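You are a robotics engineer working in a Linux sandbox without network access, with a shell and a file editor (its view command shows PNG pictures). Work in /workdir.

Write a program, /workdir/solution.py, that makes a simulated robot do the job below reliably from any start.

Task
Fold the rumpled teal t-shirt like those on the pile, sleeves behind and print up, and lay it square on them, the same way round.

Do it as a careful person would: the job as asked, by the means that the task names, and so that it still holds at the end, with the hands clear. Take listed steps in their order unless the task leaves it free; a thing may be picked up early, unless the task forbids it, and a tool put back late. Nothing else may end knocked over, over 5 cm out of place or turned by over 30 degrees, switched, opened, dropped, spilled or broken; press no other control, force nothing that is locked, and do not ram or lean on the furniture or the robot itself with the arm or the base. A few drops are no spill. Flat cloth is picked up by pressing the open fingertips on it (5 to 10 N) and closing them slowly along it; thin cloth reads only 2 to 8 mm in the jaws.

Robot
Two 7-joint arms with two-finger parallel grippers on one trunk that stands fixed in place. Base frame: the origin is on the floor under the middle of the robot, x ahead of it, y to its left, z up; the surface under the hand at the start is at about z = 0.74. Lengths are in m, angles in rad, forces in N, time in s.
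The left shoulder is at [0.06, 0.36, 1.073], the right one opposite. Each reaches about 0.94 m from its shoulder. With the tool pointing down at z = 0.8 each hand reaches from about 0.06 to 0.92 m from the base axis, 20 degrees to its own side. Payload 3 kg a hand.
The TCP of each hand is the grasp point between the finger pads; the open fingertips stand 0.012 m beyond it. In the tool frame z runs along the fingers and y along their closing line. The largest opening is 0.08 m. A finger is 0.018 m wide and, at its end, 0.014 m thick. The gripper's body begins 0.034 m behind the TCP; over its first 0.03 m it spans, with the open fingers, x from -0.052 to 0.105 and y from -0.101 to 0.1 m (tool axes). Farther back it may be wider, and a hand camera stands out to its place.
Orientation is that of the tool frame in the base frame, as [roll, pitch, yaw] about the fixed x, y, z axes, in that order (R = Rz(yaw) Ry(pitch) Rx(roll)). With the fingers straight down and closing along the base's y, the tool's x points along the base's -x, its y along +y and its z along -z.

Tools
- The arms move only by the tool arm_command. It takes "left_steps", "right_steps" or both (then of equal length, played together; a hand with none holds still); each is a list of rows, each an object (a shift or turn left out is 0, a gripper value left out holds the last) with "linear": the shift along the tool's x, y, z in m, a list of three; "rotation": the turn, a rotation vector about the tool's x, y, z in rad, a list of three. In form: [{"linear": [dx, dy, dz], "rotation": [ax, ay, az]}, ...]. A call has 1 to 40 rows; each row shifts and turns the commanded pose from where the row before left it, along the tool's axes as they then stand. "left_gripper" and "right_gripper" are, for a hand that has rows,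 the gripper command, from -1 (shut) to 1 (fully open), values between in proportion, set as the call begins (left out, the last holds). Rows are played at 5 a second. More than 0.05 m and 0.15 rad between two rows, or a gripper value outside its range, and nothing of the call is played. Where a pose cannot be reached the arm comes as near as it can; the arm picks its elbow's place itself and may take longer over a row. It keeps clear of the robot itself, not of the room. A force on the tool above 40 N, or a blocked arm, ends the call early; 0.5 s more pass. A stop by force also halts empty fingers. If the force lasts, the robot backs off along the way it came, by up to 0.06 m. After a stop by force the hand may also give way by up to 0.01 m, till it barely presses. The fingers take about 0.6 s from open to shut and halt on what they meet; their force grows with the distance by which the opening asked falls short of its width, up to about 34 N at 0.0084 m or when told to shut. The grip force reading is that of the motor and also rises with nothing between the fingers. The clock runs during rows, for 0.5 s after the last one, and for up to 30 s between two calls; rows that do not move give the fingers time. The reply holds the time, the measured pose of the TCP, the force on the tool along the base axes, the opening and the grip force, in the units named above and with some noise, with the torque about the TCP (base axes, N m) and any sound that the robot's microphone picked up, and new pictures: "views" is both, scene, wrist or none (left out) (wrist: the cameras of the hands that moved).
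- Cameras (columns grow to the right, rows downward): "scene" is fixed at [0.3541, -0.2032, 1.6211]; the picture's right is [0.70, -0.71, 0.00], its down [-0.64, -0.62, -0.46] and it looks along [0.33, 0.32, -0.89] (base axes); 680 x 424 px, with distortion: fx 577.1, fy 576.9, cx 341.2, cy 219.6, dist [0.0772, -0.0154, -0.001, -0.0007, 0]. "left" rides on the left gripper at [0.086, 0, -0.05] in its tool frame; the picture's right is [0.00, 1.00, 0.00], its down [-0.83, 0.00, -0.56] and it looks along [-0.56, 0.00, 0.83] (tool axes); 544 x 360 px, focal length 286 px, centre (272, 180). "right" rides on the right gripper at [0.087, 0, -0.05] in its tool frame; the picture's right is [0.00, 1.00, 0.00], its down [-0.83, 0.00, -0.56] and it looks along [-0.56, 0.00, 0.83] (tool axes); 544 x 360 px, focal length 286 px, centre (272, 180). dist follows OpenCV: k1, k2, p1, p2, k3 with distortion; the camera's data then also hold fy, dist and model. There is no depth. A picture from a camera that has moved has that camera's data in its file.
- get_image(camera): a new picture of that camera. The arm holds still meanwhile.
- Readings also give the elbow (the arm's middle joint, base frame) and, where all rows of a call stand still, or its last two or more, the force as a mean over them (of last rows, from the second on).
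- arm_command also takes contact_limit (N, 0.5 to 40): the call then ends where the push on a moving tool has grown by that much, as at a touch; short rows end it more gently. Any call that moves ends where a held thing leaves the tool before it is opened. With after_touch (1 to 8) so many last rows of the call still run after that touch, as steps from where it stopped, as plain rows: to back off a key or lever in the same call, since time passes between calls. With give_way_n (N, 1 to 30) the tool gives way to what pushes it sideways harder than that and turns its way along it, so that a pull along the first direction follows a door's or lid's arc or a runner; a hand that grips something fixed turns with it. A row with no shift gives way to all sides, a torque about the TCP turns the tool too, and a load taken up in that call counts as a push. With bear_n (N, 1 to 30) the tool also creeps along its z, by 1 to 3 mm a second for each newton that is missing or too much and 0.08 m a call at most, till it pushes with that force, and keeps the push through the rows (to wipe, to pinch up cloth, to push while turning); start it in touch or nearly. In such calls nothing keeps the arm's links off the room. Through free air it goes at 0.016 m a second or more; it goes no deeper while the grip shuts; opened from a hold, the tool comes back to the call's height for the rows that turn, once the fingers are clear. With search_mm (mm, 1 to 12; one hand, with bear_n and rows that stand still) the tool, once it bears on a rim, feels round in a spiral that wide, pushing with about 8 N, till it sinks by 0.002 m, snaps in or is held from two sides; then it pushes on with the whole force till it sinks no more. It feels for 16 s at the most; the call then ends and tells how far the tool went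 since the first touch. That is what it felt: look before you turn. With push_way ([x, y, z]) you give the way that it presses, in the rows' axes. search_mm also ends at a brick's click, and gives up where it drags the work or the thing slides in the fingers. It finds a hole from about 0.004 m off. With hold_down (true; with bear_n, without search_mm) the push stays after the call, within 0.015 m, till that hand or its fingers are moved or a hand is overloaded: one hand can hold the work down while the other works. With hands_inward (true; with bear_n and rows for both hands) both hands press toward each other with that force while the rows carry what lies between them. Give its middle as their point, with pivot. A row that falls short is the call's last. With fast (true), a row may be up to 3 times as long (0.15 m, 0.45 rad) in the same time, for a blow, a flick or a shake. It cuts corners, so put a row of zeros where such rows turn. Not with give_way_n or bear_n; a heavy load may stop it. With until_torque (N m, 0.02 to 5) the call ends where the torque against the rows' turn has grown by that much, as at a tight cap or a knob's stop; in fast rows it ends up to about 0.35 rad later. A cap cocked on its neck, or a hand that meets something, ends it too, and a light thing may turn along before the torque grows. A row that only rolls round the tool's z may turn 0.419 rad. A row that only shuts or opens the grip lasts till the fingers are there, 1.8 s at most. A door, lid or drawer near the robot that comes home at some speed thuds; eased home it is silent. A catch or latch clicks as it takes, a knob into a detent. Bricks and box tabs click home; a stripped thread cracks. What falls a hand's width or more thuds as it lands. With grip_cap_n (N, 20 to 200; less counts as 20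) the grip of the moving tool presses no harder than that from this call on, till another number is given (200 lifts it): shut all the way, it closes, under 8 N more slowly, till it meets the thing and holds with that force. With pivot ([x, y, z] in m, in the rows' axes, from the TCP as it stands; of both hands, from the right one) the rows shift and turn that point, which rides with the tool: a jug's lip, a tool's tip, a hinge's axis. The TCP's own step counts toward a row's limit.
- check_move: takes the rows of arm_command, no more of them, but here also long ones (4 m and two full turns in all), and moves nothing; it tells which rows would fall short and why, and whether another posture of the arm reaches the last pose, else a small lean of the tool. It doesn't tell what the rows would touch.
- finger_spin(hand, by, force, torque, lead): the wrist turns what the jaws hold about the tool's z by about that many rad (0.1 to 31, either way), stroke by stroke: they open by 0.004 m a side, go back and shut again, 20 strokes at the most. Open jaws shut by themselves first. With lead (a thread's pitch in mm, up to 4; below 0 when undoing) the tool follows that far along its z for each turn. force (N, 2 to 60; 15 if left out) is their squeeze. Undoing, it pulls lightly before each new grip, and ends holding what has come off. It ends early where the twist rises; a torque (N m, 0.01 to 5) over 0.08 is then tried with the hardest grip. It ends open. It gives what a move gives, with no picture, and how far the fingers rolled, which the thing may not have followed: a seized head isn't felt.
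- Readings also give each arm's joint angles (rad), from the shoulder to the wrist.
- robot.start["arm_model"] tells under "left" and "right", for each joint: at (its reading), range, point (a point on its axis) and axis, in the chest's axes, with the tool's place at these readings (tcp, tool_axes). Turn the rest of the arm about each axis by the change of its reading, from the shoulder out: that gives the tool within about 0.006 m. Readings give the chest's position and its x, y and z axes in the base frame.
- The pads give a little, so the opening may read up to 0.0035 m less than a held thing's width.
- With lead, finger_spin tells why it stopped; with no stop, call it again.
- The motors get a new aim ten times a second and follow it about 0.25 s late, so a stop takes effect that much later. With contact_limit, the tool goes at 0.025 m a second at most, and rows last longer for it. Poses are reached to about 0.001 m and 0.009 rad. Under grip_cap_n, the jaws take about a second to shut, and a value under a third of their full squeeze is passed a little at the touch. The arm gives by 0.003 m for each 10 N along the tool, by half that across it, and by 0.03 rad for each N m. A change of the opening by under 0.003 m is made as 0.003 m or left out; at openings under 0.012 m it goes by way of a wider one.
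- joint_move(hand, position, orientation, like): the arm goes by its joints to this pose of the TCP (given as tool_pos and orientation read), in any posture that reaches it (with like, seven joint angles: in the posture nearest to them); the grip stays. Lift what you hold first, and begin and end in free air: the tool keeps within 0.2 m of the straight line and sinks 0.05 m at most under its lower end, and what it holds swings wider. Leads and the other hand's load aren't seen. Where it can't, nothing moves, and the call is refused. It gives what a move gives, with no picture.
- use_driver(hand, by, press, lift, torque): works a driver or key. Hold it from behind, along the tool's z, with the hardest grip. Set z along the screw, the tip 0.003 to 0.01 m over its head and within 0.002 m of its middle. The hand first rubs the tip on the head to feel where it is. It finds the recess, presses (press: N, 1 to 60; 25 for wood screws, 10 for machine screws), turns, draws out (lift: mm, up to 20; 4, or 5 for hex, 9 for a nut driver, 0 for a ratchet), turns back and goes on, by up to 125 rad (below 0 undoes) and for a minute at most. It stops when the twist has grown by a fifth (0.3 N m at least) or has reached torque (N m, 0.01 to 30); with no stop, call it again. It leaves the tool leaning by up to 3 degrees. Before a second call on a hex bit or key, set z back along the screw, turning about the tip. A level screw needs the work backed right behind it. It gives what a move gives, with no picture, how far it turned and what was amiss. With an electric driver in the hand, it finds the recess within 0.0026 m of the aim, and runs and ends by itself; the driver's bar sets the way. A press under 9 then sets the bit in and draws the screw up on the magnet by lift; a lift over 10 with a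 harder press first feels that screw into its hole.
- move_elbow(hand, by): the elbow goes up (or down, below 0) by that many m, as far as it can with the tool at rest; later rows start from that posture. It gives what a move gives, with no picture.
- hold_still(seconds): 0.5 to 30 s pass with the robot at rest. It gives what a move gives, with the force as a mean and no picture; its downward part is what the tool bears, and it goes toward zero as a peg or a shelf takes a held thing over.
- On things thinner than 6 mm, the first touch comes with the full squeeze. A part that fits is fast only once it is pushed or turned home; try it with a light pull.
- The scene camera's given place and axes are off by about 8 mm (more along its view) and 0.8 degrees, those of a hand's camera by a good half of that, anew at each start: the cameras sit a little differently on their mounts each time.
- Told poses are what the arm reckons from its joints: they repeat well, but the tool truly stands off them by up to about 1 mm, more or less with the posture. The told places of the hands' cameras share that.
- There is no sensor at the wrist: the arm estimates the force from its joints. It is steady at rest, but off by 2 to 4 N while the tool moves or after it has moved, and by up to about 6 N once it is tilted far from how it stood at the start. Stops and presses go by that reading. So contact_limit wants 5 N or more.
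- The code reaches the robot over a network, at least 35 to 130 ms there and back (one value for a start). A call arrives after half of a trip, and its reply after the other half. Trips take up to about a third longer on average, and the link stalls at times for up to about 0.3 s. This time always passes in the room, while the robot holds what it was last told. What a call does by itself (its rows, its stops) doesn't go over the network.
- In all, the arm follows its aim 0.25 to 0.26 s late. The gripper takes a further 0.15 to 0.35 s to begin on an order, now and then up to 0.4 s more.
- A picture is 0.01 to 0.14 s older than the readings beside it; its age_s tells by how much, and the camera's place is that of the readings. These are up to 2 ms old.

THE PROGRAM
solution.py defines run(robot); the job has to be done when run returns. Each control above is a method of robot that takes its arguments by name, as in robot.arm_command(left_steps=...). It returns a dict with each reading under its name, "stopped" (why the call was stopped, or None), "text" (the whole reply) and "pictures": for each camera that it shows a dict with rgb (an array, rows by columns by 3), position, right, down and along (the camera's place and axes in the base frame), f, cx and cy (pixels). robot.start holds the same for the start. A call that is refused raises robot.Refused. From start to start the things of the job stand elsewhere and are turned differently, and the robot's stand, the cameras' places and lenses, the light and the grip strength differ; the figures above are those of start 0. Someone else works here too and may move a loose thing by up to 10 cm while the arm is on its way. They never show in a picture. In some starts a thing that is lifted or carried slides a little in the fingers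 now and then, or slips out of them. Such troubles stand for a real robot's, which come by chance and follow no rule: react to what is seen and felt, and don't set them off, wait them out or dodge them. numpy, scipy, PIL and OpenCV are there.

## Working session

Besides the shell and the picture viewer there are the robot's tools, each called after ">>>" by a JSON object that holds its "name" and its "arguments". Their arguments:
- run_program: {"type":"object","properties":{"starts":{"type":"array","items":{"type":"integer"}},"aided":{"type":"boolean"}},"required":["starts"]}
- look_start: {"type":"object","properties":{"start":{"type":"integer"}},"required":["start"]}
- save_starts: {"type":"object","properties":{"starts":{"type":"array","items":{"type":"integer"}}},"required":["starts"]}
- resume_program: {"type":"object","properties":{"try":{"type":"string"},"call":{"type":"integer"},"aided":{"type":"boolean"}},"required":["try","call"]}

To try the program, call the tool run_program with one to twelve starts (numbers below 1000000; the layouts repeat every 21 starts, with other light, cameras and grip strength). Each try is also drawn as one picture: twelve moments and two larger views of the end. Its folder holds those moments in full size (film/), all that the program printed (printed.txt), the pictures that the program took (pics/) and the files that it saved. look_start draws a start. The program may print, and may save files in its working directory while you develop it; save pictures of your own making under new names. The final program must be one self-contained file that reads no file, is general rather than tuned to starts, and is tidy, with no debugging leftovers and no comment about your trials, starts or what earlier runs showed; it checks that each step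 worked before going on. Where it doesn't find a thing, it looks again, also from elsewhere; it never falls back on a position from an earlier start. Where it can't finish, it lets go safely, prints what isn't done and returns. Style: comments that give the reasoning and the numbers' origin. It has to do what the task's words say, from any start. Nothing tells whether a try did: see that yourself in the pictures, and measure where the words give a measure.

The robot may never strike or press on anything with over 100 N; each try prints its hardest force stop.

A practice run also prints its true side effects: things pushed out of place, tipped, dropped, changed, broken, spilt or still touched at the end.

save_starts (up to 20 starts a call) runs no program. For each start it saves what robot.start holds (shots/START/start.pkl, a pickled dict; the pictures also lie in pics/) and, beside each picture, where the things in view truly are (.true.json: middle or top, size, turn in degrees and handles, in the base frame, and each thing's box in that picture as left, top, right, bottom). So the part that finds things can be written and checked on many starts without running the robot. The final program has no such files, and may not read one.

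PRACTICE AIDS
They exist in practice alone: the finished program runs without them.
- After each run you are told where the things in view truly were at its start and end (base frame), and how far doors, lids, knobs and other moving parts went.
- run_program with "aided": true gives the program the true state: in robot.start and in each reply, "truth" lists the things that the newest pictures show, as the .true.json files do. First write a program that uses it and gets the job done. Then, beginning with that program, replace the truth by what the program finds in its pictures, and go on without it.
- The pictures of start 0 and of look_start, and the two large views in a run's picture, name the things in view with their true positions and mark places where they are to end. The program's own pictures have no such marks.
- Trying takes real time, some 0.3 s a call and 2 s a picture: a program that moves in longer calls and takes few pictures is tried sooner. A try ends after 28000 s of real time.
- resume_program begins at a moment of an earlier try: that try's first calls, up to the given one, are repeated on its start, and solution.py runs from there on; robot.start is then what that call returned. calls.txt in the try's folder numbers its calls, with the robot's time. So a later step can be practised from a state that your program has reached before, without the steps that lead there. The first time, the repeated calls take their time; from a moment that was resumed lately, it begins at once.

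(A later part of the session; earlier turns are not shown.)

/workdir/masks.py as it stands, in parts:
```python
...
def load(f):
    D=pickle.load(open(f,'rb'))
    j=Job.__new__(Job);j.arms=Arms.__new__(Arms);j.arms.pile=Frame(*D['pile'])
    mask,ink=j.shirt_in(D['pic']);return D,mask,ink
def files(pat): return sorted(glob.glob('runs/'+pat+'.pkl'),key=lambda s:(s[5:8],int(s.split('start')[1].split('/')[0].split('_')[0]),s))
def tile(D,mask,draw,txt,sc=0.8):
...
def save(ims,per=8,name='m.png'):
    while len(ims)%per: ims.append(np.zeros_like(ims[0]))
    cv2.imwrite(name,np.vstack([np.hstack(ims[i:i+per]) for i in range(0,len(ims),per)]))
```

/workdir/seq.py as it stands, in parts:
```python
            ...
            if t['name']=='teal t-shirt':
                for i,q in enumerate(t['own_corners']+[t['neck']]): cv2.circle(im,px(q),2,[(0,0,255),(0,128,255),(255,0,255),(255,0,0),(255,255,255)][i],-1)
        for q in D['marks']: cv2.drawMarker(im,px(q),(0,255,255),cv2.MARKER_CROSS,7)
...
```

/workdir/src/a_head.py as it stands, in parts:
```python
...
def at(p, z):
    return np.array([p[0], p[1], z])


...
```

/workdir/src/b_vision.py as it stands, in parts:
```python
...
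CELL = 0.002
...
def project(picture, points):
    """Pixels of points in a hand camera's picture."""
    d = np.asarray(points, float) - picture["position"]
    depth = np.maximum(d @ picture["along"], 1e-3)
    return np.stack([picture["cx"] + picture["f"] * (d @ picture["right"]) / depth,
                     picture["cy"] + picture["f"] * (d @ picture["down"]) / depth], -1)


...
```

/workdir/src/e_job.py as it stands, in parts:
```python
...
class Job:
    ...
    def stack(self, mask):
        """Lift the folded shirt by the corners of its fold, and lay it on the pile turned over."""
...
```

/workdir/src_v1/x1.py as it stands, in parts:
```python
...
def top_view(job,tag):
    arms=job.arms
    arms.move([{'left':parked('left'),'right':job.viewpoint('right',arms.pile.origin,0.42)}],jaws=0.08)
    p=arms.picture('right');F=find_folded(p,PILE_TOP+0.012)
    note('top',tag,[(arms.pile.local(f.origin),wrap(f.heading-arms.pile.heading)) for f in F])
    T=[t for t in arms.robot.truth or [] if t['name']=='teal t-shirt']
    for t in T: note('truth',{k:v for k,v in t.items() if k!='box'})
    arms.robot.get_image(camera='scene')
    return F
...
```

View /workdir/m.png

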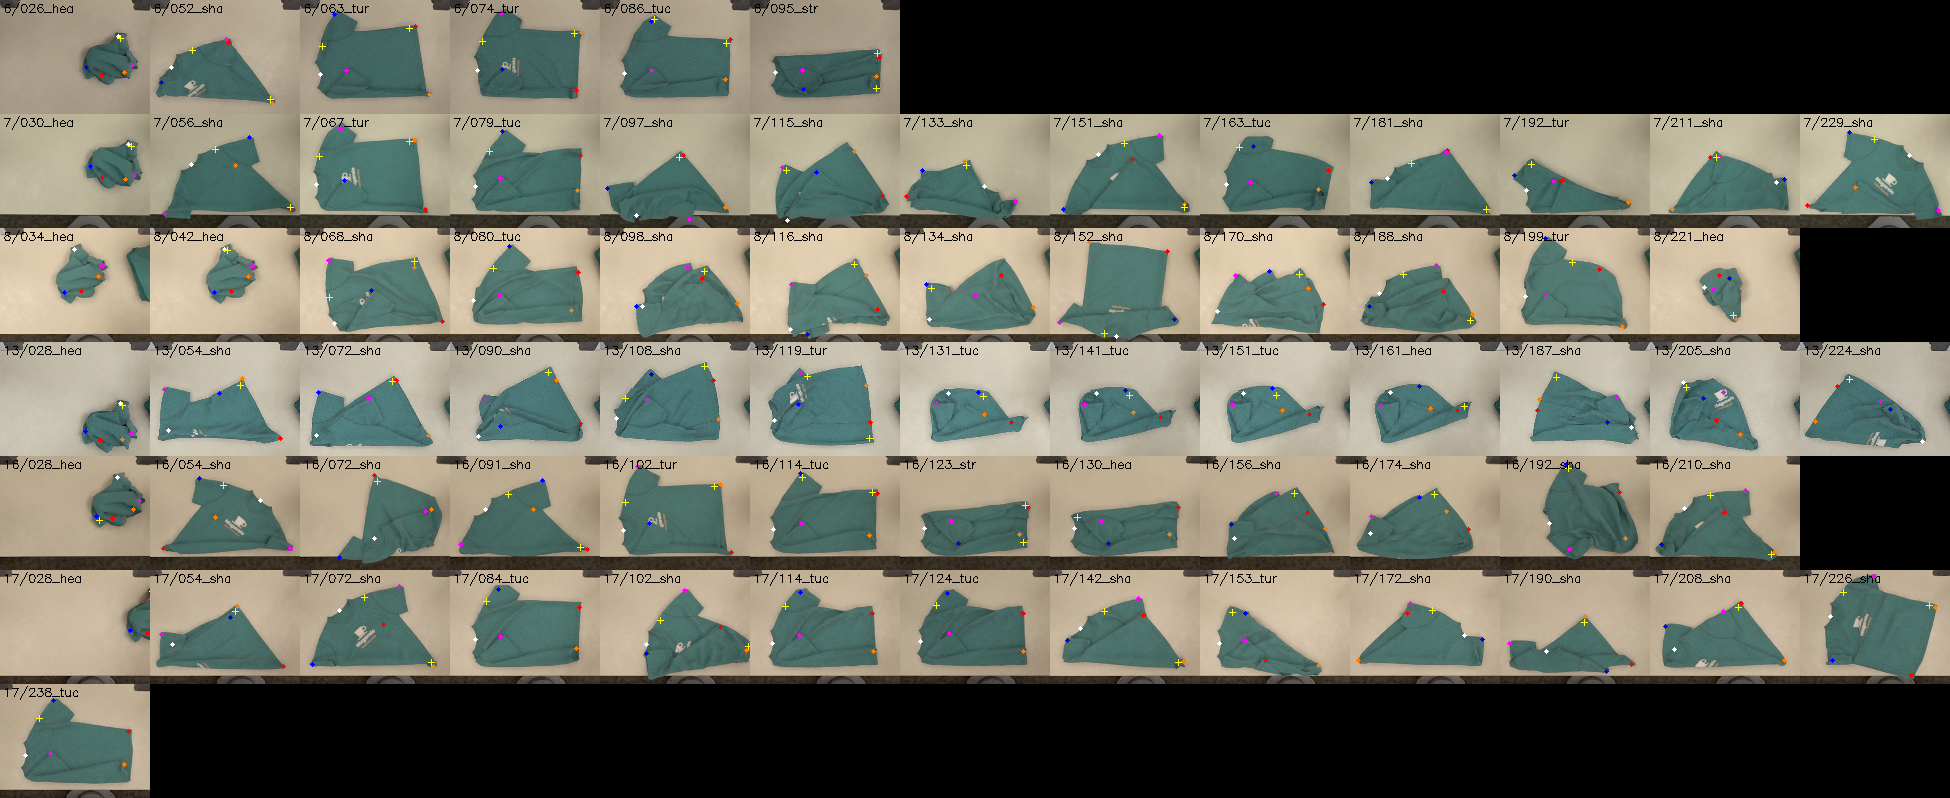

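```bash
cd /workdir; cat > low.py <<'EOF'
from masks import *
ims=[]
for f in files(sys.argv[1]):
    D=pickle.load(open(f,'rb'))
    if not D['marks']: continue
    c=D['marks'][0][:2];s=1 if f.endswith('_r.pkl') else -1;c=c+[0,0.08*s];r=CELL/0.8;n=int(0.11/r);m=int(0.15/r)
    X,Y=np.meshgrid(c[0]-r*np.arange(-n,n),c[1]-r*np.arange(-m,m),indexing='ij')
    uv=project(D['pic'],np.stack([X,Y,np.full_like(X,0.744)],-1)).astype('f4')
    im=cv2.remap(D['pic']['rgb'],uv[...,0],uv[...,1],cv2.INTER_LINEAR)[...,::-1]
    im=np.ascontiguousarray((255*(im/255.)**0.55).astype('u1'))
    px=lambda q:(int(m+(c[1]-q[1])/r),int(n+(c[0]-q[0])/r))
    for t in D.get('truth') or []:
        if t['name']=='teal t-shirt':
            for i,q in enumerate(t['own_corners']+[t['neck']]):
                if q[2]<0.8: cv2.circle(im,px(q),2,[(0,0,255),(0,128,255),(255,0,255),(255,0,0),(255,255,255)][i],-1)
    for q in D['marks']: cv2.drawMarker(im,px(q),(0,255,255),cv2.MARKER_CROSS,7)
    cv2.putText(im,f.split('start')[1].split('_')[0],(3,12),0,0.4,(0,0,0),1);ims.append(im)
save(ims,16);print(len(ims))
EOF
python low.py '017_*/*pinch_lowest*'; python -c "
import cv2;m=cv2.imread('m.png');print(m.shape)"
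```

```text
112
(616, 1920, 3)
```

View /workdir/m.png

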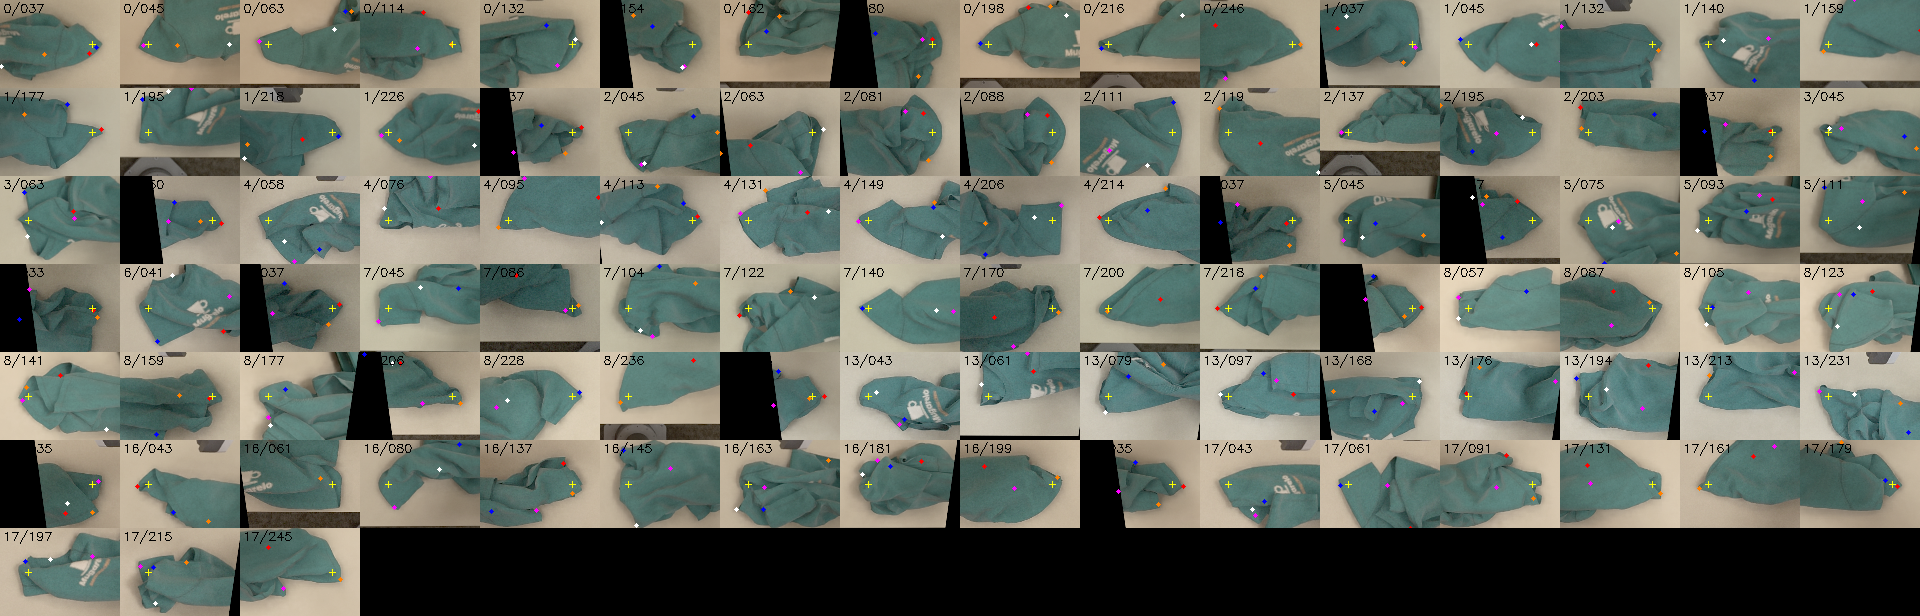

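```bash
cd /workdir; cat > low2.py <<'EOF'
from masks import *
import re
N='h0 h1 s0 s1 nk'.split()
for f in files(sys.argv[1]):
    D=pickle.load(open(f,'rb'))
    if not D['marks']: continue
    n=int(os.path.basename(f)[:3]);holder='L' if f.endswith('_r.pkl') else 'R'
    pos=None
    for l in open(os.path.dirname(f)+'/log.txt'):
        m=re.match(r'(\d+) t=',l)
        if m and int(m.group(1))<n:
            k=re.search(holder+r' \[(.*?)\] w([\d.]+)',l)
            if k: pos=np.array(k.group(1).split(),float);w=k.group(2)
    t=[t for t in D['truth'] if t['name']=='teal t-shirt']
    if not t: continue
    P=np.array(t[0]['own_corners']+[t[0]['neck']]);d=np.linalg.norm(P-pos,axis=1);m=at(D['marks'][0],0.742);e=np.linalg.norm(P-m,axis=1)
    print(f.split('start')[1].split('_')[0],holder,'w'+w,'hold %s%d'%(N[d.argmin()],1000*d.min()),'len %d'%(1000*np.linalg.norm(m-pos)),'pick %s%d'%(N[e.argmin()],1000*e.min()),(1000*d).astype(int),sep=' ',end=' ;; ' if 0 else '\n')
EOF
python low2.py '017_*/*pinch_lowest*' | sort -k5,5 | awk '{print}' | sed 's/hold //;s/len //;s/pick //' | sort -k4,4 | pr -2 -t -w 150
```

```text
16/163 R w1.5 h0105 381 s043 [105 226 342 334 397]			   13/213 R w2.2 nk21 419 h150 [358 410 221 186	 21]
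5/045 R w4.2 h020 377 s053 [ 20 206 387 300 342]			   7/037 L w3.9 nk22 275 h019 [291 253 138 188	22]
2/137 R w2.7 h022 425 s017 [ 22 227 440 273 308]			   2/037 L w4.1 nk24 255 h025 [274 239 145 170	24]
8/057 R w2.1 h023 410 s035 [ 23 188 434 283 426]			   3/037 L w3.9 nk36 264 h03 [262 265 155 158  36]
2/195 L w3.1 h024 361 nk44 [ 24 180 283 234 342]			   13/176 R w4.7 nk38 328 h016 [324 309 132 123	 38]
0/063 R w3.8 h026 425 s023 [ 26 226 440 236 275]			   6/033 L w3.9 nk39 272 h07 [275 284 163 162  39]
17/215 R w3.0 h026 325 s118 [ 26 233 343 311 309]			   16/137 L w1.9 nk43 359 h122 [344 360 281 180	 43]
3/045 R w3.9 h026 384 nk33 [ 26 200 355 222 370]			   5/037 L w4.0 nk46 284 h016 [273 290 162 163	46]
7/045 R w4.2 h028 413 s040 [ 28 201 436 258 337]			   17/035 L w2.8 nk49 255 h030 [273 235 140 191	 49]
16/080 R w3.0 h030 417 s060 [ 30 215 411 268 300]			   8/159 L w3.6 nk58 371 h012 [360 299 174 248	58]
4/206 L w2.7 h031 400 s043 [ 31 225 426 262 360]			   2/203 R w4.4 nk59 356 h118 [380 371 140 226	59]
17/043 R w3.2 h032 431 nk87 [ 32 175 362 323 368]			   0/180 L w2.6 nk65 272 h011 [272 262 238 162	65]
4/149 R w4.3 h032 428 s023 [ 32 255 448 281 266]			   2/081 L w4.1 nk67 328 h050 [312 326 262 160	67]
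13/043 R w3.2 h033 400 nk24 [ 33 199 330 315 379]			   2/088 L w4.1 nk67 322 h043 [314 327 263 160	67]
4/058 R w2.9 h033 417 nk67 [ 33 168 357 298 375]			   1/132 L w3.1 nk78 354 h126 [331 360 200 175	78]
13/079 R w2.5 h038 352 nk42 [ 38 212 334 293 361]			   7/200 R w2.2 nk91 425 h18 [305 427 260 142  91]
13/231 R w2.5 h041 407 s026 [ 41 243 424 230 345]			   4/113 L w2.2 s0107 353 h015 [364 279 107 327 139]
2/045 R w4.4 h043 365 s087 [ 43 189 332 240 323]			   7/218 R w2.2 s014 410 h028 [430 320	14 347 214]
7/104 R w2.2 h049 358 nk65 [ 49 207 317 299 333]			   16/043 R w4.4 s022 425 h026 [448 288	 22 363 210]
13/168 L w4.7 h066 327 s030 [ 66 170 303 225 345]			   0/198 R w3.8 s026 405 s119 [310 256	26 423 221]
5/075 R w2.3 h066 398 nk63 [ 66 203 330 358 338]			   7/122 R w2.8 s026 349 h030 [363 256	26 377 192]
8/105 R w1.9 h079 383 s125 [ 79 176 293 365 388]			   1/218 L w5.0 s031 382 s121 [313 203	31 392 189]
5/111 R w2.9 h091 343 nk81 [ 91 152 264 341 277]			   4/214 R w2.4 s042 448 h025 [465 312	42 355 211]
0/154 L w3.5 h094 281 s059 [ 94 147 271 207 271]			   0/162 R w3.8 s064 336 s155 [336 241	64 295 143]
16/145 R w1.9 h1111 375 s184 [163 111 287 394 362]			   0/037 L w4.2 s08 398 s114 [393 281	8 408 200]
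2/063 L w2.4 h1113 320 nk29 [191 113 292 300 343]			   17/179 L w3.6 s095 366 h016 [380 260	 95 340 151]
0/132 L w2.6 h1140 377 nk14 [142 140 340 328 387]			   1/177 L w3.4 s096 395 h024 [414 249	96 338 162]
4/076 R w3.2 h115 389 nk30 [262	 15 281 365 389]			   7/170 L w1.1 s1106 387 h119 [259 399 302 106 153]
7/140 R w2.0 h116 457 s114 [214	 16 263 471 301]			   0/246 L w1.3 s1115 450 h121 [285 469 302 115 160]
17/061 R w1.8 h118 429 s118 [283  18 333 446 363]			   17/161 R w1.8 s1119 414 h128 [310 430 271 119 133]
1/195 R w2.8 h121 424 s182 [232	 21 316 431 372]			   8/087 L w2.4 s1121 386 h114 [304 381 295 121 145]
1/140 R w4.3 h123 384 nk40 [170	 23 255 287 348]			   8/206 L w3.7 s1153 295 h128 [172 318 243 153 168]
17/197 R w1.8 h125 436 s126 [229  25 291 441 380]			   1/226 R w3.7 s120 411 s018 [226 385 426  20 217]
13/061 R w2.2 h128 369 nk34 [249  28 261 367 373]			   4/095 R w3.6 s120 452 h130 [246 477 410  20 215]
0/216 R w3.2 h130 439 s120 [245	 30 259 457 266]			   8/236 R w3.9 s120 425 h124 [269 445 368  20 223]
6/041 R w1.8 h131 424 s186 [249	 31 247 411 376]			   0/045 R w3.2 s121 410 s013 [238 344 420  21 225]
8/228 L w3.2 h131 414 s120 [192	 31 247 431 268]			   16/199 L w2.6 s121 397 h121 [252 410 314  21 203]
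3/063 R w1.6 h136 381 nk41 [260	 36 276 391 387]			   1/159 R w2.2 s125 446 h122 [239 458 390  25 233]
8/177 R w2.9 h142 316 s146 [158	 42 301 281 312]			   4/131 R w3.8 s125 394 s025 [259 357 409  25 209]
8/123 R w2.2 h150 334 nk51 [235	 50 291 280 317]			   8/141 R w3.7 s129 376 h122 [301 382 381  29 211]
16/181 R w3.7 h156 325 nk28 [185  56 292 274 333]			   16/035 L w3.7 s169 249 s017 [198 247 264  69 196]
1/045 R w2.2 h161 414 s121 [242	 61 214 431 272]			   2/119 R w2.7 s182 347 h162 [271 379 321  82 173]
2/111 L w2.0 h168 386 s175 [187	 68 250 401 334]			   1/037 L w3.4 s191 337 s012 [191 325 346  91 208]
13/194 R w2.5 h174 321 nk49 [188  74 216 342 281]			   0/114 L w1.9 s195 387 h11 [332 386 306  95 152]
13/097 R w1.8 h180 404 nk21 [235  80 291 326 420]			   17/131 L w1.8 s195 438 h132 [298 457 299  95 160]
5/093 R w2.1 h192 371 nk37 [207	 92 259 284 394]			   17/091 L w2.4 s196 393 h135 [344 397 312  96 152]
5/067 L w3.6 nk156 262 h058 [227 180 166 219 156]			   7/086 L w2.2 s197 373 h117 [249 385 350  97 163]
13/035 L w4.7 nk16 234 h17 [253 230 151 180  16]			   16/061 L w4.1 s199 347 h131 [302 321 346  99 169]
4/050 L w4.9 nk18 264 h025 [284 243 153 186  18]			   17/245 L w1.8 s199 417 h128 [279 438 311  99 156]
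8/049 L w4.8 nk20 245 h026 [259 236 139 179  20]
```

```bash
cd /workdir; cat > sh.py <<'EOF'
from masks import *
ims=[]
for k in sys.argv[3:]:
    r,s,n=k.split('/');f=glob.glob('runs/%s_start%s/%s_*.pkl'%(r,s,n))[0];D,mask,ink=load(f)
    t=[t for t in D['truth'] or [] if t['name']=='teal t-shirt']
    draw=[([q],c,2) for q,c in zip(t[0]['own_corners']+[t[0]['neck']],[(0,0,255),(0,128,255),(255,0,255),(255,0,0),(255,255,255)])] if t else []
    ims.append(tile(D,mask,draw+[(D['marks'],(0,255,255),1)],[k],float(sys.argv[2])))
save(ims,int(sys.argv[1]))
EOF
python sh.py 6 1.05 017/3/056 017/4/087 017/7/115 017/13/054 017/13/072 017/17/208 017/2/056 017/17/054 017/4/069 017/8/116 017/8/068 017/8/134 017/5/104 017/7/097 017/7/181 017/17/142 017/6/052 017/7/211
```

```text
(no output)
```

View /workdir/m.png

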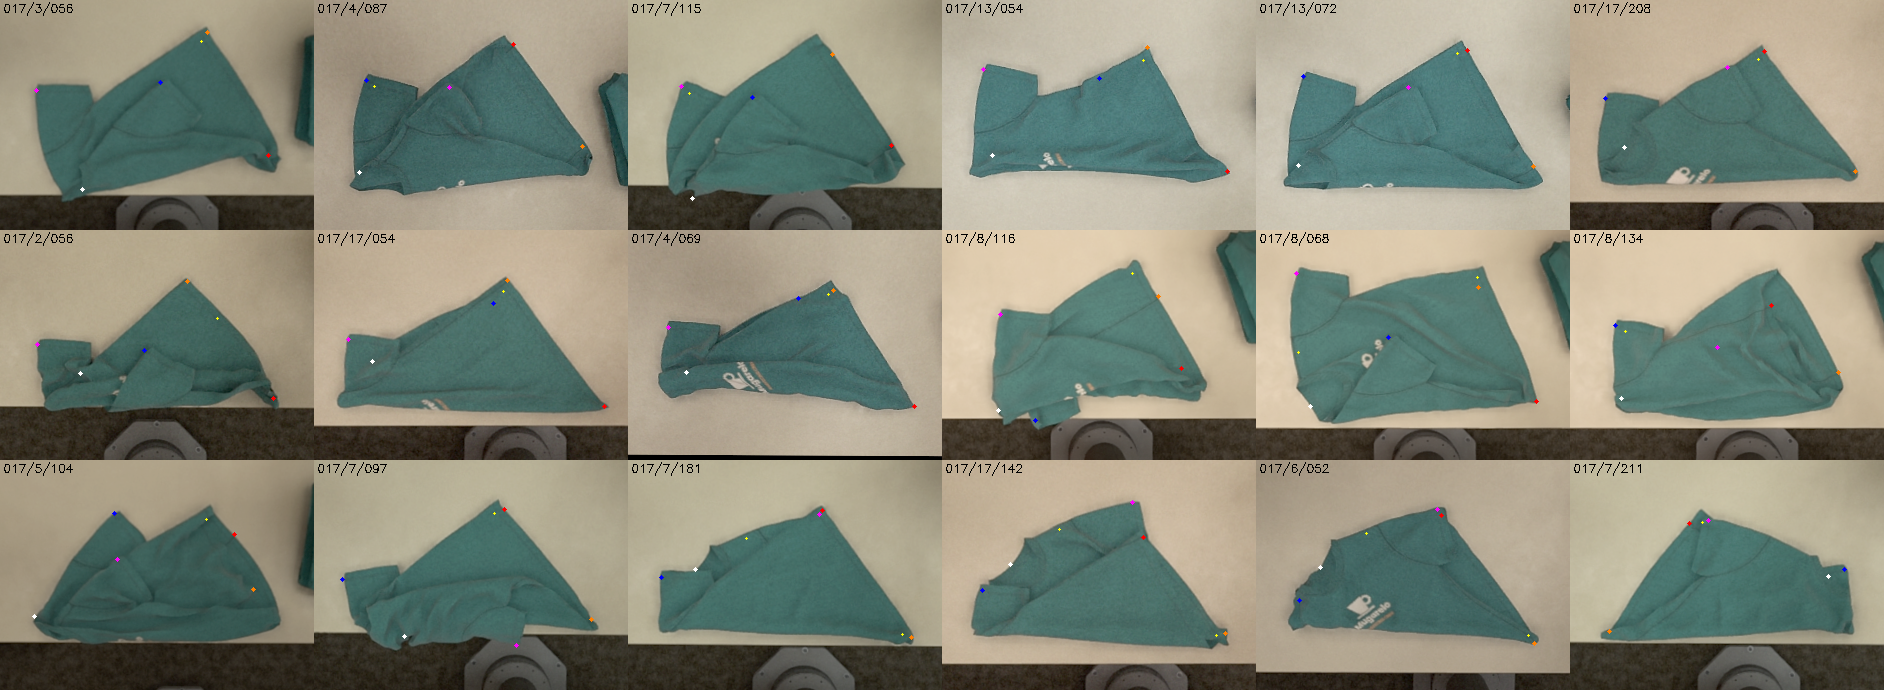

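```bash
cd /workdir; python sh.py 6 1.05 017/0/085 017/0/097 017/7/067 017/7/079 017/0/239 017/7/163 017/8/080 017/17/084 017/17/114 017/17/238 017/1/068 017/1/077 017/2/159 017/2/171 017/2/180 017/6/074 017/6/086 017/6/095 017/4/171 017/4/183 017/4/192 017/16/102 017/16/114 017/16/123
```

```text
(no output)
```

View /workdir/m.png

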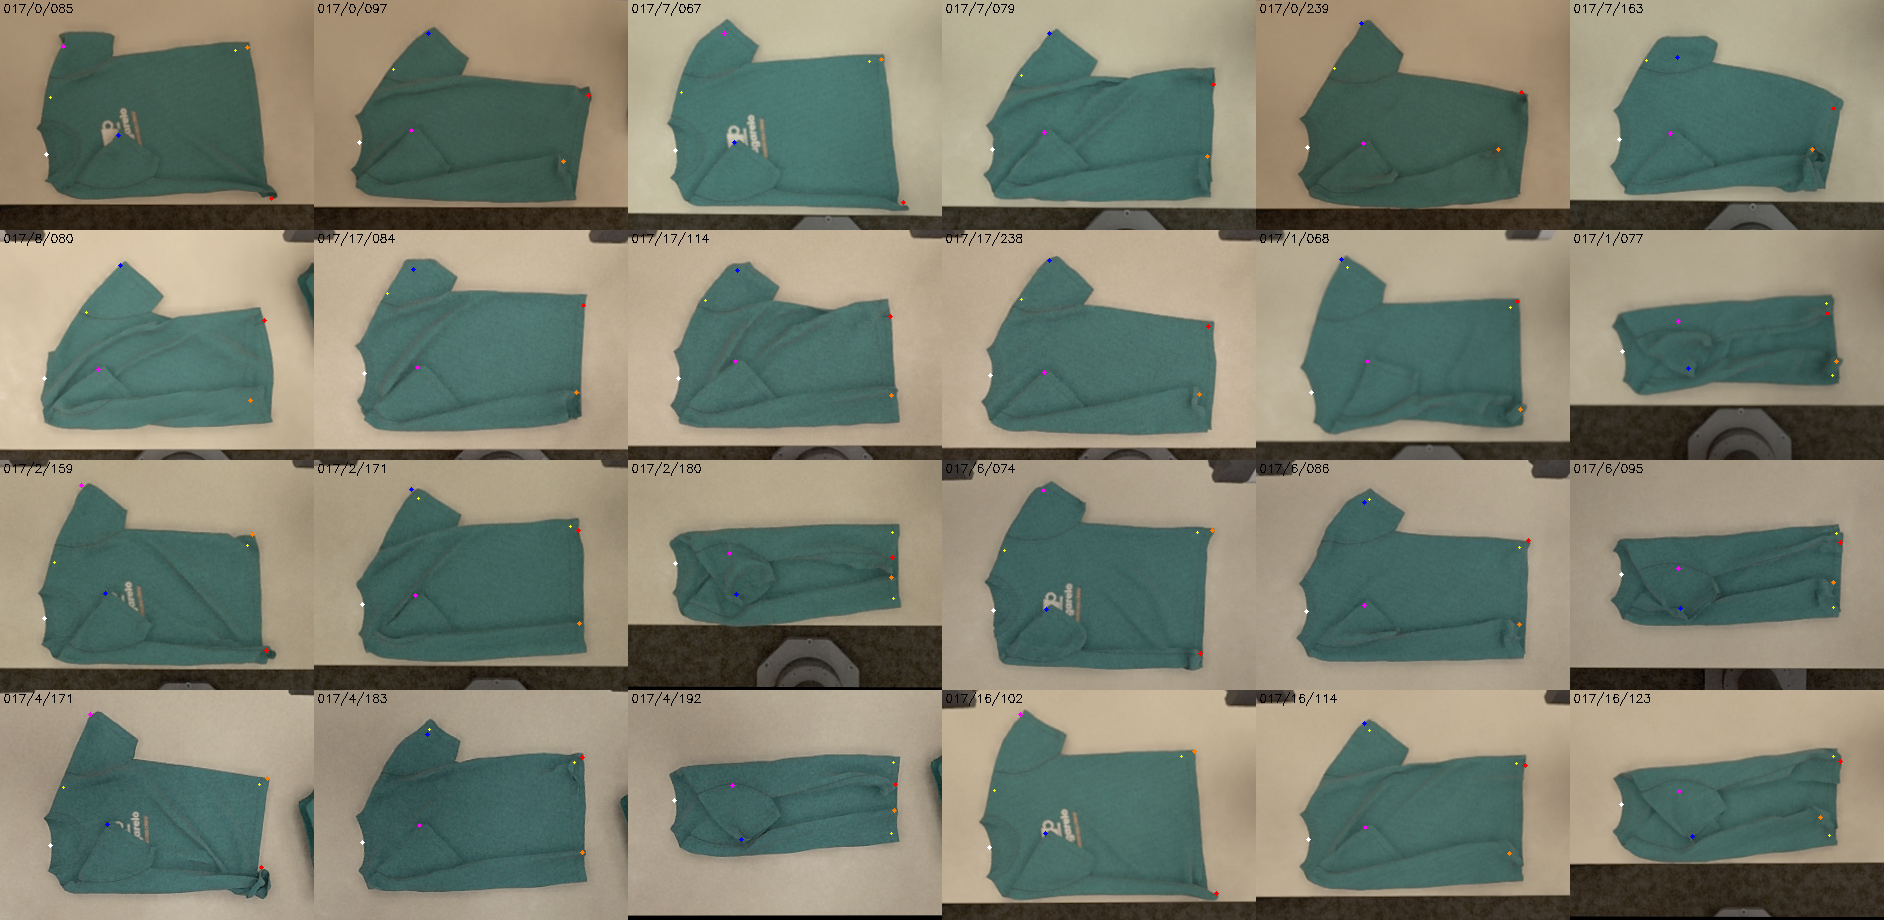

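```bash
cd /workdir; grep -B16 -A8 "SETBACK packet" runs/017_start1/log.txt | cut -c1-190; echo; grep -B5 -A3 "SETBACK strip" runs/017_start6/log.txt | cut -c1-190; echo;  grep -A8 "^fault" runs/017_start2/log.txt | cut -c1-220; ls runs/017_start1/pics | tr '\n' ' '
```

```text
84 t=211.2 fold_in_half/brush_off L [0.555 0.321 0.842] w54.6 g0 fz1 R [0.417 0.312 0.841] w54.6 g0 fz0  r41
85 t=212.7 fold_in_half/part_hands L [0.555 0.44  0.893] w54.6 g0 fz0 R [0.416 0.192 0.891] w54.6 g0 fz2  r2
STAGE packet
86 t=218.3 step/look L [0.555 0.125 1.19 ] w79.7 g0 fz0 R [ 0.549 -0.45   1.074] w79.4 g0 fz-0  r7
packet [0.212 0.172] 0.9109
fault 0.0 [0.563 0.128] [0.431 0.124]
89 t=224.6 stack/pinch_end L [0.564 0.268 0.896] w79.7 g0 fz2 R [ 0.426 -0.018  0.894] w79.4 g0 fz2  r8
90 t=227.1 pinch/pinch L [0.566 0.128 0.759] w40.0 g0 fz15 R [0.429 0.125 0.76 ] w39.4 g0 fz9  r28
91 t=229.5 pinch/set_jaws L [0.568 0.129 0.759] w13.9 g5 fz13 R [0.428 0.124 0.76 ] w13.6 g2 fz7  r72
92 t=235.4 pinch/set_jaws L [0.568 0.128 0.759] w8.1 g10 fz14 R [0.428 0.125 0.76 ] w8.4 g23 fz7  r160
   pose [-3.089 -0.3   -0.005] [0.057 0.301 0.023]
93 t=239.0 step/stack L [0.566 0.255 1.017] w6.8 g8 fz-0 R [0.426 0.251 1.019] w7.7 g23 fz2  r97
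95 t=245.6 step/stack L [ 0.686 -0.256  1.019] w6.5 g6 fz0 R [ 0.713 -0.392  1.016] w7.4 g21 fz-0  r148
97 t=250.7 step/stack L [ 0.484 -0.291  0.819] w6.5 g6 fz3 R [ 0.496 -0.431  0.814] w7.7 g22 fz3  r127
98 t=252.5 brush_off/set_jaws L [ 0.485 -0.291  0.819] w54.6 g0 fz3 R [ 0.496 -0.431  0.813] w55.5 g0 fz-0  r42
99 t=255.1 stack/brush_off L [ 0.436 -0.3    0.859] w54.6 g0 fz0 R [ 0.447 -0.44   0.867] w55.5 g0 fz-0  r46
SETBACK packet an arm fell short of its goal
100 t=256.6 put_down/set_jaws L [ 0.436 -0.299  0.859] w59.8 g0 fz0 R [ 0.447 -0.44   0.867] w60.5 g0 fz-0  r2
101 t=257.5 fold_and_stack/put_down L [ 0.436 -0.299  0.9  ] w59.8 g0 fz2 R [ 0.447 -0.439  0.9  ] w60.5 g0 fz1  r1
102 t=258.7 put_down/part_hands L [ 0.435 -0.179  0.95 ] w59.8 g0 fz0 R [ 0.448 -0.56   0.95 ] w60.5 g0 fz0  r2
STAGE heap
103 t=262.4 step/look L [0.555 0.126 1.193] w79.7 g0 fz1 R [ 0.551 -0.448  1.072] w80.0 g0 fz1  r6
106 t=265.2 step/look L [0.557 0.425 1.192] w79.7 g0 fz1 R [ 0.562 -0.462  1.074] w80.0 g0 fz1  r3
109 t=269.0 step/look L [ 0.487 -0.124  1.183] w79.7 g0 fz2 R [ 0.564 -0.462  1.073] w80.0 g0 fz1  r5
112 t=274.4 take_off_pile/pinch_alone L [0.423 0.559 1.061] w79.7 g0 fz0  r7

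strip [0.448 0.177] 0.8973
fault 0.0 [ 0.545 -0.073] [ 0.404 -0.068]
96 t=242.1 fold_in_half/pinch_end L [0.545 0.067 0.895] w80.0 g0 fz0 R [ 0.402 -0.208  0.894] w79.8 g0 fz-1  r8
97 t=246.5 pinch/pinch L [ 0.546 -0.063  0.829] w29.7 g0 fz-2 R [ 0.402 -0.068  0.825] w30.4 g0 fz-2  r7
   pose [-3.069 -0.1   -0.005] [0.068 0.296 0.019]
SETBACK strip an arm fell short of its goal
98 t=248.1 put_down/set_jaws L [ 0.546 -0.063  0.829] w59.6 g0 fz-1 R [ 0.402 -0.068  0.825] w60.5 g0 fz-2  r3
99 t=249.6 fold_and_stack/put_down L [ 0.547 -0.055  0.938] w59.6 g0 fz-1 R [ 0.403 -0.068  0.919] w60.5 g0 fz-4  r3
Traceback (most recent call last):

fault 0.0 [ 0.609 -0.103] [ 0.482 -0.105]
181 t=469.0 fold_in_half/pinch_end L [0.612 0.037 0.895] w79.9 g0 fz0 R [ 0.481 -0.245  0.897] w79.6 g0 fz0  r5
182 t=471.2 pinch/pinch L [ 0.611 -0.074  0.839] w29.9 g0 fz1 R [ 0.48  -0.135  0.84 ] w30.3 g0 fz-1 stopped in row 5 (left hand): the arm was blocked (arm near the other arm); the commanded pose is now the meas r3
   pose [-3.096 -0.201 -0.001] [0.032 0.291 0.002]
SETBACK strip stopped in row 5 (left hand): the arm was blocked (arm near the other arm); the commanded pose is now the measured one
183 t=472.6 put_down/set_jaws L [ 0.61  -0.074  0.84 ] w59.8 g0 fz0 R [ 0.48  -0.134  0.841] w60.2 g0 fz-1  r2
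184 t=474.3 fold_and_stack/put_down L [ 0.61  -0.074  0.9  ] w59.8 g0 fz-0 R [ 0.482 -0.135  0.9  ] w60.2 g0 fz-0  r2
185 t=475.5 put_down/part_hands L [0.61  0.046 0.95 ] w59.8 g0 fz-1 R [ 0.481 -0.255  0.949] w60.2 g0 fz-3  r1
STAGE heap
000_left.json 000_left.png 000_right.json 000_right.png 000_scene.json 000_scene.png 002_left.json 002_left.png 003_right.json 003_right.png 007_left.json 007_left.png 009_left.json 009_left.png 012_left.json 012_left.png 014_left.json 014_left.png 018_right.json 018_right.png 021_right.json 021_right.png 023_right.json 023_right.png 025_right.json 025_right.png 028_right.json 028_right.png 030_right.json 030_right.png 033_right.json 033_right.png 035_right.json 035_right.png 036_left.json 036_left.png 047_right.json 047_right.png 058_left.json 058_left.png 072_right.json 072_right.png 073_left.json 073_left.png 088_right.json 088_right.png 089_left.json 089_left.png 099_right.json 099_right.png 100_left.json 100_left.png 112_right.json 112_right.png 114_left.json 114_left.png 121_scene.json 121_scene.png 123_scene.json 123_scene.png 132_right.json 132_right.png 133_left.json 133_left.png 135_right.json 135_right.png 136_left.json 136_left.png 138_right.json 138_right.png 139_left.json 139_left.png 154_right.json 154_right.png 155_left.json 155_left.png 164_right.json 164_right.png 173_left.json 173_left.png 184_right.json 184_right.png 185_left.json 185_left.png 194_left.json 194_left.png 205_right.json 205_right.png 206_left.json 206_left.png 215_right.json 215_right.png 226_right.json 226_right.png 227_left.json 227_left.png 235_left.json 235_left.png 251_right.json 251_right.png 252_left.json 252_left.png 260_right.json 260_right.png 268_left.json 268_left.png 
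```

```bash
cd /workdir; python - <<'EOF'
import cv2,numpy as np
ims=[cv2.imread('runs/017_start1/pics/%s.png'%n) for n in ('121_scene','123_scene','132_right','035_right')]
ims=[cv2.resize(i,(round(i.shape[1]*424/i.shape[0]),424)) for i in ims]
ims=[(255*(i/255.)**0.7).astype('u1') for i in ims]
ims[2]=cv2.resize(ims[2][60:300,150:450],None,fx=424/240,fy=424/240);ims[3]=cv2.resize(ims[3][60:300,150:450],None,fx=424/240,fy=424/240)
cv2.imwrite('m.png',np.hstack(ims[1:]))
EOF
grep -n "slipped" runs/017_start*/log.txt | grep SETBACK | while IFS=: read f n r; do echo "$f"; sed -n "$((n-2)),$((n-1))p" $f | cut -c1-170; done
```

```text
runs/017_start0/log.txt
136 t=333.9 shake_out/lay L [0.86  0.283 1.13 ] w2.6 g8 fz1 R [ 0.862 -0.083  1.13 ] w4.5 g4 fz-1  r62
137 t=336.5 shake_out/lay L [0.86  0.334 1.129] w2.6 g8 fz-1 R [ 0.862 -0.134  1.129] w0.0 g27 fz0 stopped in row 11 (right hand): the held thing left the tool; the comma
runs/017_start0/log.txt
span 0.4457 0.4859 [0.9, -2.8, -1.0] [1.3, 1.4, -0.9]
252 t=648.4 shake_out/lay L [0.607 0.34  0.857] w0.0 g27 fz-1 R [ 0.607 -0.147  0.856] w1.9 g34 fz-1 stopped in row 14 (left hand): the held thing left the tool; the comm
runs/017_start2/log.txt
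207 t=537.8 shake_out/lay L [0.855 0.271 1.132] w3.4 g3 fz1 R [ 0.856 -0.074  1.128] w4.1 g23 fz-2  r29
208 t=540.2 shake_out/lay L [0.855 0.313 1.133] w0.0 g18 fz1 R [ 0.856 -0.115  1.129] w4.1 g23 fz-0 stopped in row 9 (left hand): the held thing left the tool; the comman
runs/017_start3/log.txt
67 t=161.0 shake_out/lay L [0.778 0.325 1.131] w3.9 g6 fz0 R [ 0.78  -0.05   1.131] w1.6 g44 fz0  r71
68 t=163.9 shake_out/lay L [0.778 0.37  1.131] w0.0 g34 fz0 R [ 0.779 -0.092  1.131] w1.6 g44 fz2 stopped in row 11 (right hand): the force on the tool changed by as much
runs/017_start5/log.txt
49 t=105.7 shake_out/lay L [0.908 0.249 1.129] w4.2 g29 fz1 R [ 0.906 -0.119  1.131] w4.2 g3 fz-2  r86
50 t=109.0 shake_out/lay L [0.909 0.309 1.129] w4.2 g29 fz2 R [ 0.906 -0.179  1.131] w0.0 g22 fz-1 stopped in row 13 (right hand): the held thing left the tool; the comma
runs/017_start5/log.txt
115 t=303.3 shake_out/lay L [0.909 0.236 1.129] w4.2 g4 fz-0 R [ 0.907 -0.103  1.13 ] w2.9 g29 fz-2  r61
116 t=306.0 shake_out/lay L [0.908 0.287 1.129] w0.0 g22 fz1 R [ 0.907 -0.154  1.131] w2.9 g29 fz-2 stopped in row 11 (left hand): the held thing left the tool; the comma
runs/017_start8/log.txt
210 t=562.0 shake_out/lay L [0.78  0.281 1.13 ] w3.9 g9 fz-3 R [ 0.781 -0.004  1.132] w4.3 g5 fz1  r37
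211 t=565.1 shake_out/lay L [0.78  0.347 1.129] w3.7 g9 fz-1 R [ 0.781 -0.068  1.133] w0.0 g22 fz2 stopped in row 14 (right hand): the held thing left the tool; the comma
runs/017_start8/log.txt
   pose [-1.255  0.007  0.004]
240 t=648.0 shake_out/lay L [0.407 0.131 0.84 ] w0.0 g22 fz-2 R [ 0.489 -0.258  0.891] w3.9 g7 fz2 stopped in row 3 (left hand): the held thing left the tool; the command
```

View /workdir/m.png

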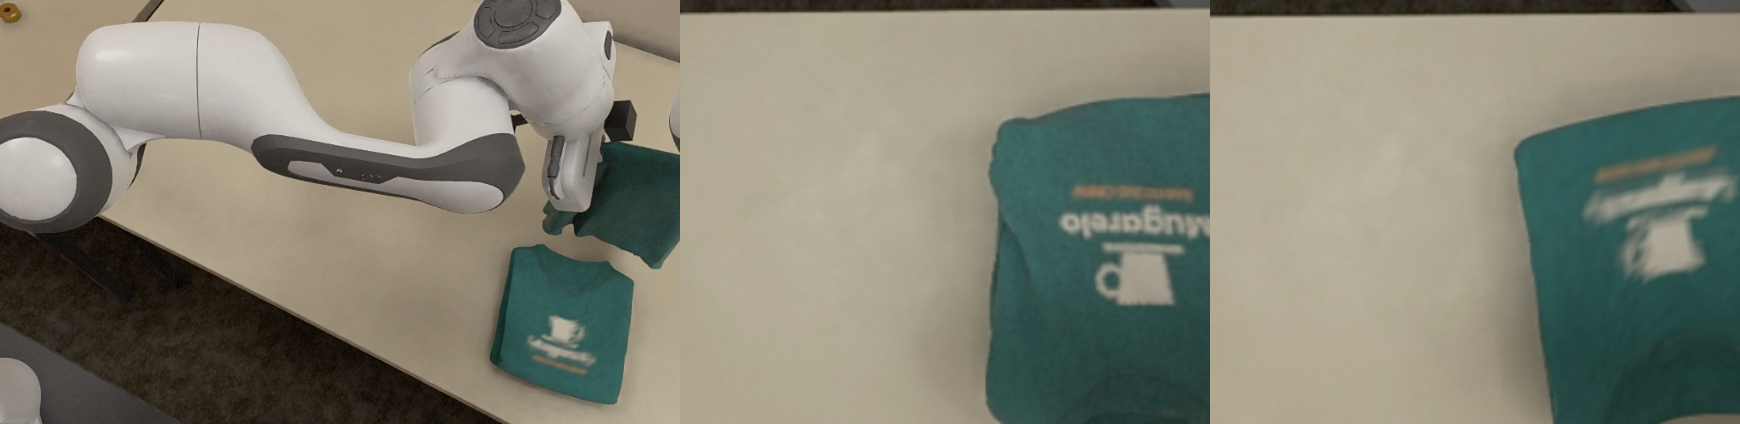

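```bash
cd /workdir; sed -n '/^101 t/,/^117 t/p' runs/017_start5/log.txt | cut -c1-140; python - <<'EOF'
import re,glob,numpy as np
rows=[]
for f in sorted(glob.glob('runs/017_*/log.txt')):
    L=[l for l in open(f) if re.match(r'\d+ t=',l)]
    for i,l in enumerate(L[:-3]):
        if 'pinch/set_jaws' in l and 'pinch/set_jaws' in L[i-1]:
            for h in 'LR':
                g=lambda s:re.search(h+r' \[.*?\] w([\d.-]+) g([\d-]+) fz([\d-]+)',s)
                if g(l):
                    nx=[g(x) for x in L[i+1:i+6] if g(x)]
                    rows.append([float(x) for x in (*g(l).groups(),*nx[0].groups()[:2],g(L[i-2]).group(3))])
R=np.array(rows);R=R[R[:,0]>1];print(len(R))
for lo,hi in ((1,1.6),(1.6,2),(2,2.5),(2.5,3),(3,3.5),(3.5,4),(4,4.5),(4.5,5),(5,12)):
    m=(R[:,3]>=lo)&(R[:,3]<hi);print(lo,m.sum(),np.sort(R[m,4]).astype(int))
EOF
```

```text
101 t=261.0 shake_out/release L [0.517 0.309 0.836] w29.8 g0 fz-1 R [ 0.518 -0.176  0.834] w30.2 g0 fz-4  r9
STAGE shaken
102 t=264.1 step/look L [0.589 0.066 1.183] w80.0 g0 fz-1 R [ 0.67  -0.386  1.073] w80.0 g0 fz-1  r4
105 t=268.3 pinch_corner/pinch_alone L [0.419 0.56  1.058] w80.0 g0 fz0  r5
106 t=271.9 pinch/pinch R [ 0.72  -0.011  0.755] w29.4 g0 fz4  r15
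107 t=273.9 pinch/set_jaws R [ 0.72  -0.011  0.755] w12.8 g0 fz5  r32
108 t=275.7 pinch/set_jaws R [ 0.72  -0.01   0.755] w2.9 g29 fz4  r26
   pose [-0.402  0.001  0.003]
109 t=282.9 shake_out/pinch_lowest L [0.42  0.56  1.061] w80.0 g0 fz-0 R [ 0.618 -0.333  0.89 ] w2.9 g29 fz-1  r121
110 t=286.8 shake_out/pinch_lowest L [0.637 0.095 1.033] w80.0 g0 fz-2  r58
112 t=290.8 pinch/pinch L [ 0.566 -0.029  0.757] w30.2 g0 fz10  r54
113 t=292.8 pinch/set_jaws L [ 0.567 -0.029  0.756] w13.4 g0 fz7  r34
114 t=298.6 pinch/set_jaws L [ 0.567 -0.029  0.757] w4.6 g6 fz6  r84
   pose [-1.255  0.003  0.003]
115 t=303.3 shake_out/lay L [0.909 0.236 1.129] w4.2 g4 fz-0 R [ 0.907 -0.103  1.13 ] w2.9 g29 fz-2  r61
116 t=306.0 shake_out/lay L [0.908 0.287 1.129] w0.0 g22 fz1 R [ 0.907 -0.154  1.131] w2.9 g29 fz-2 stopped in row 11 (left hand): the held 
SETBACK shaken the cloth slipped from the left hand
117 t=308.3 fold_and_stack/put_down L [0.907 0.372 1.196] w0.0 g23 fz0  r24
240
1 3 [26 34 40]
1.6 20 [26 26 26 28 29 32 32 33 33 33 33 34 34 34 34 34 34 41 41 43]
2 40 [ 5  6  6  8 23 23 23 23 23 23 23 23 24 26 26 28 28 28 29 29 32 32 32 32
 32 32 32 32 33 34 40 40 40 40 40 40 40 41 41 41]
2.5 41 [ 4  4  6  7  7  7  8  8  8  8 10 23 23 23 23 23 24 26 26 28 28 28 28 28
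 28 29 32 32 33 33 33 33 34 34 34 40 40 40 41 41 41]
3 39 [ 3  3  4  4  4  5  5  6  6  6  8 10 12 23 23 23 23 23 26 26 26 26 26 26
 28 28 28 31 32 32 33 33 34 34 34 40 40 41 41]
3.5 43 [ 4  4  4  4  4  4  5  5  6  6  6  6  6  6  7  7  7  8  8  8  9  9 10 10
 11 11 11 12 13 23 23 23 23 23 28 32 33 33 33 34 40 41 44]
4 35 [ 3  4  4  4  4  4  5  5  5  5  6  6  6  6  6  6  6  7  7  7  8 10 13 23
 23 23 24 26 29 29 33 33 40 41 41]
4.5 12 [ 4  4  6  7 28 29 32 32 34 41 41 41]
5 5 [ 8 23 23 32 40]
```

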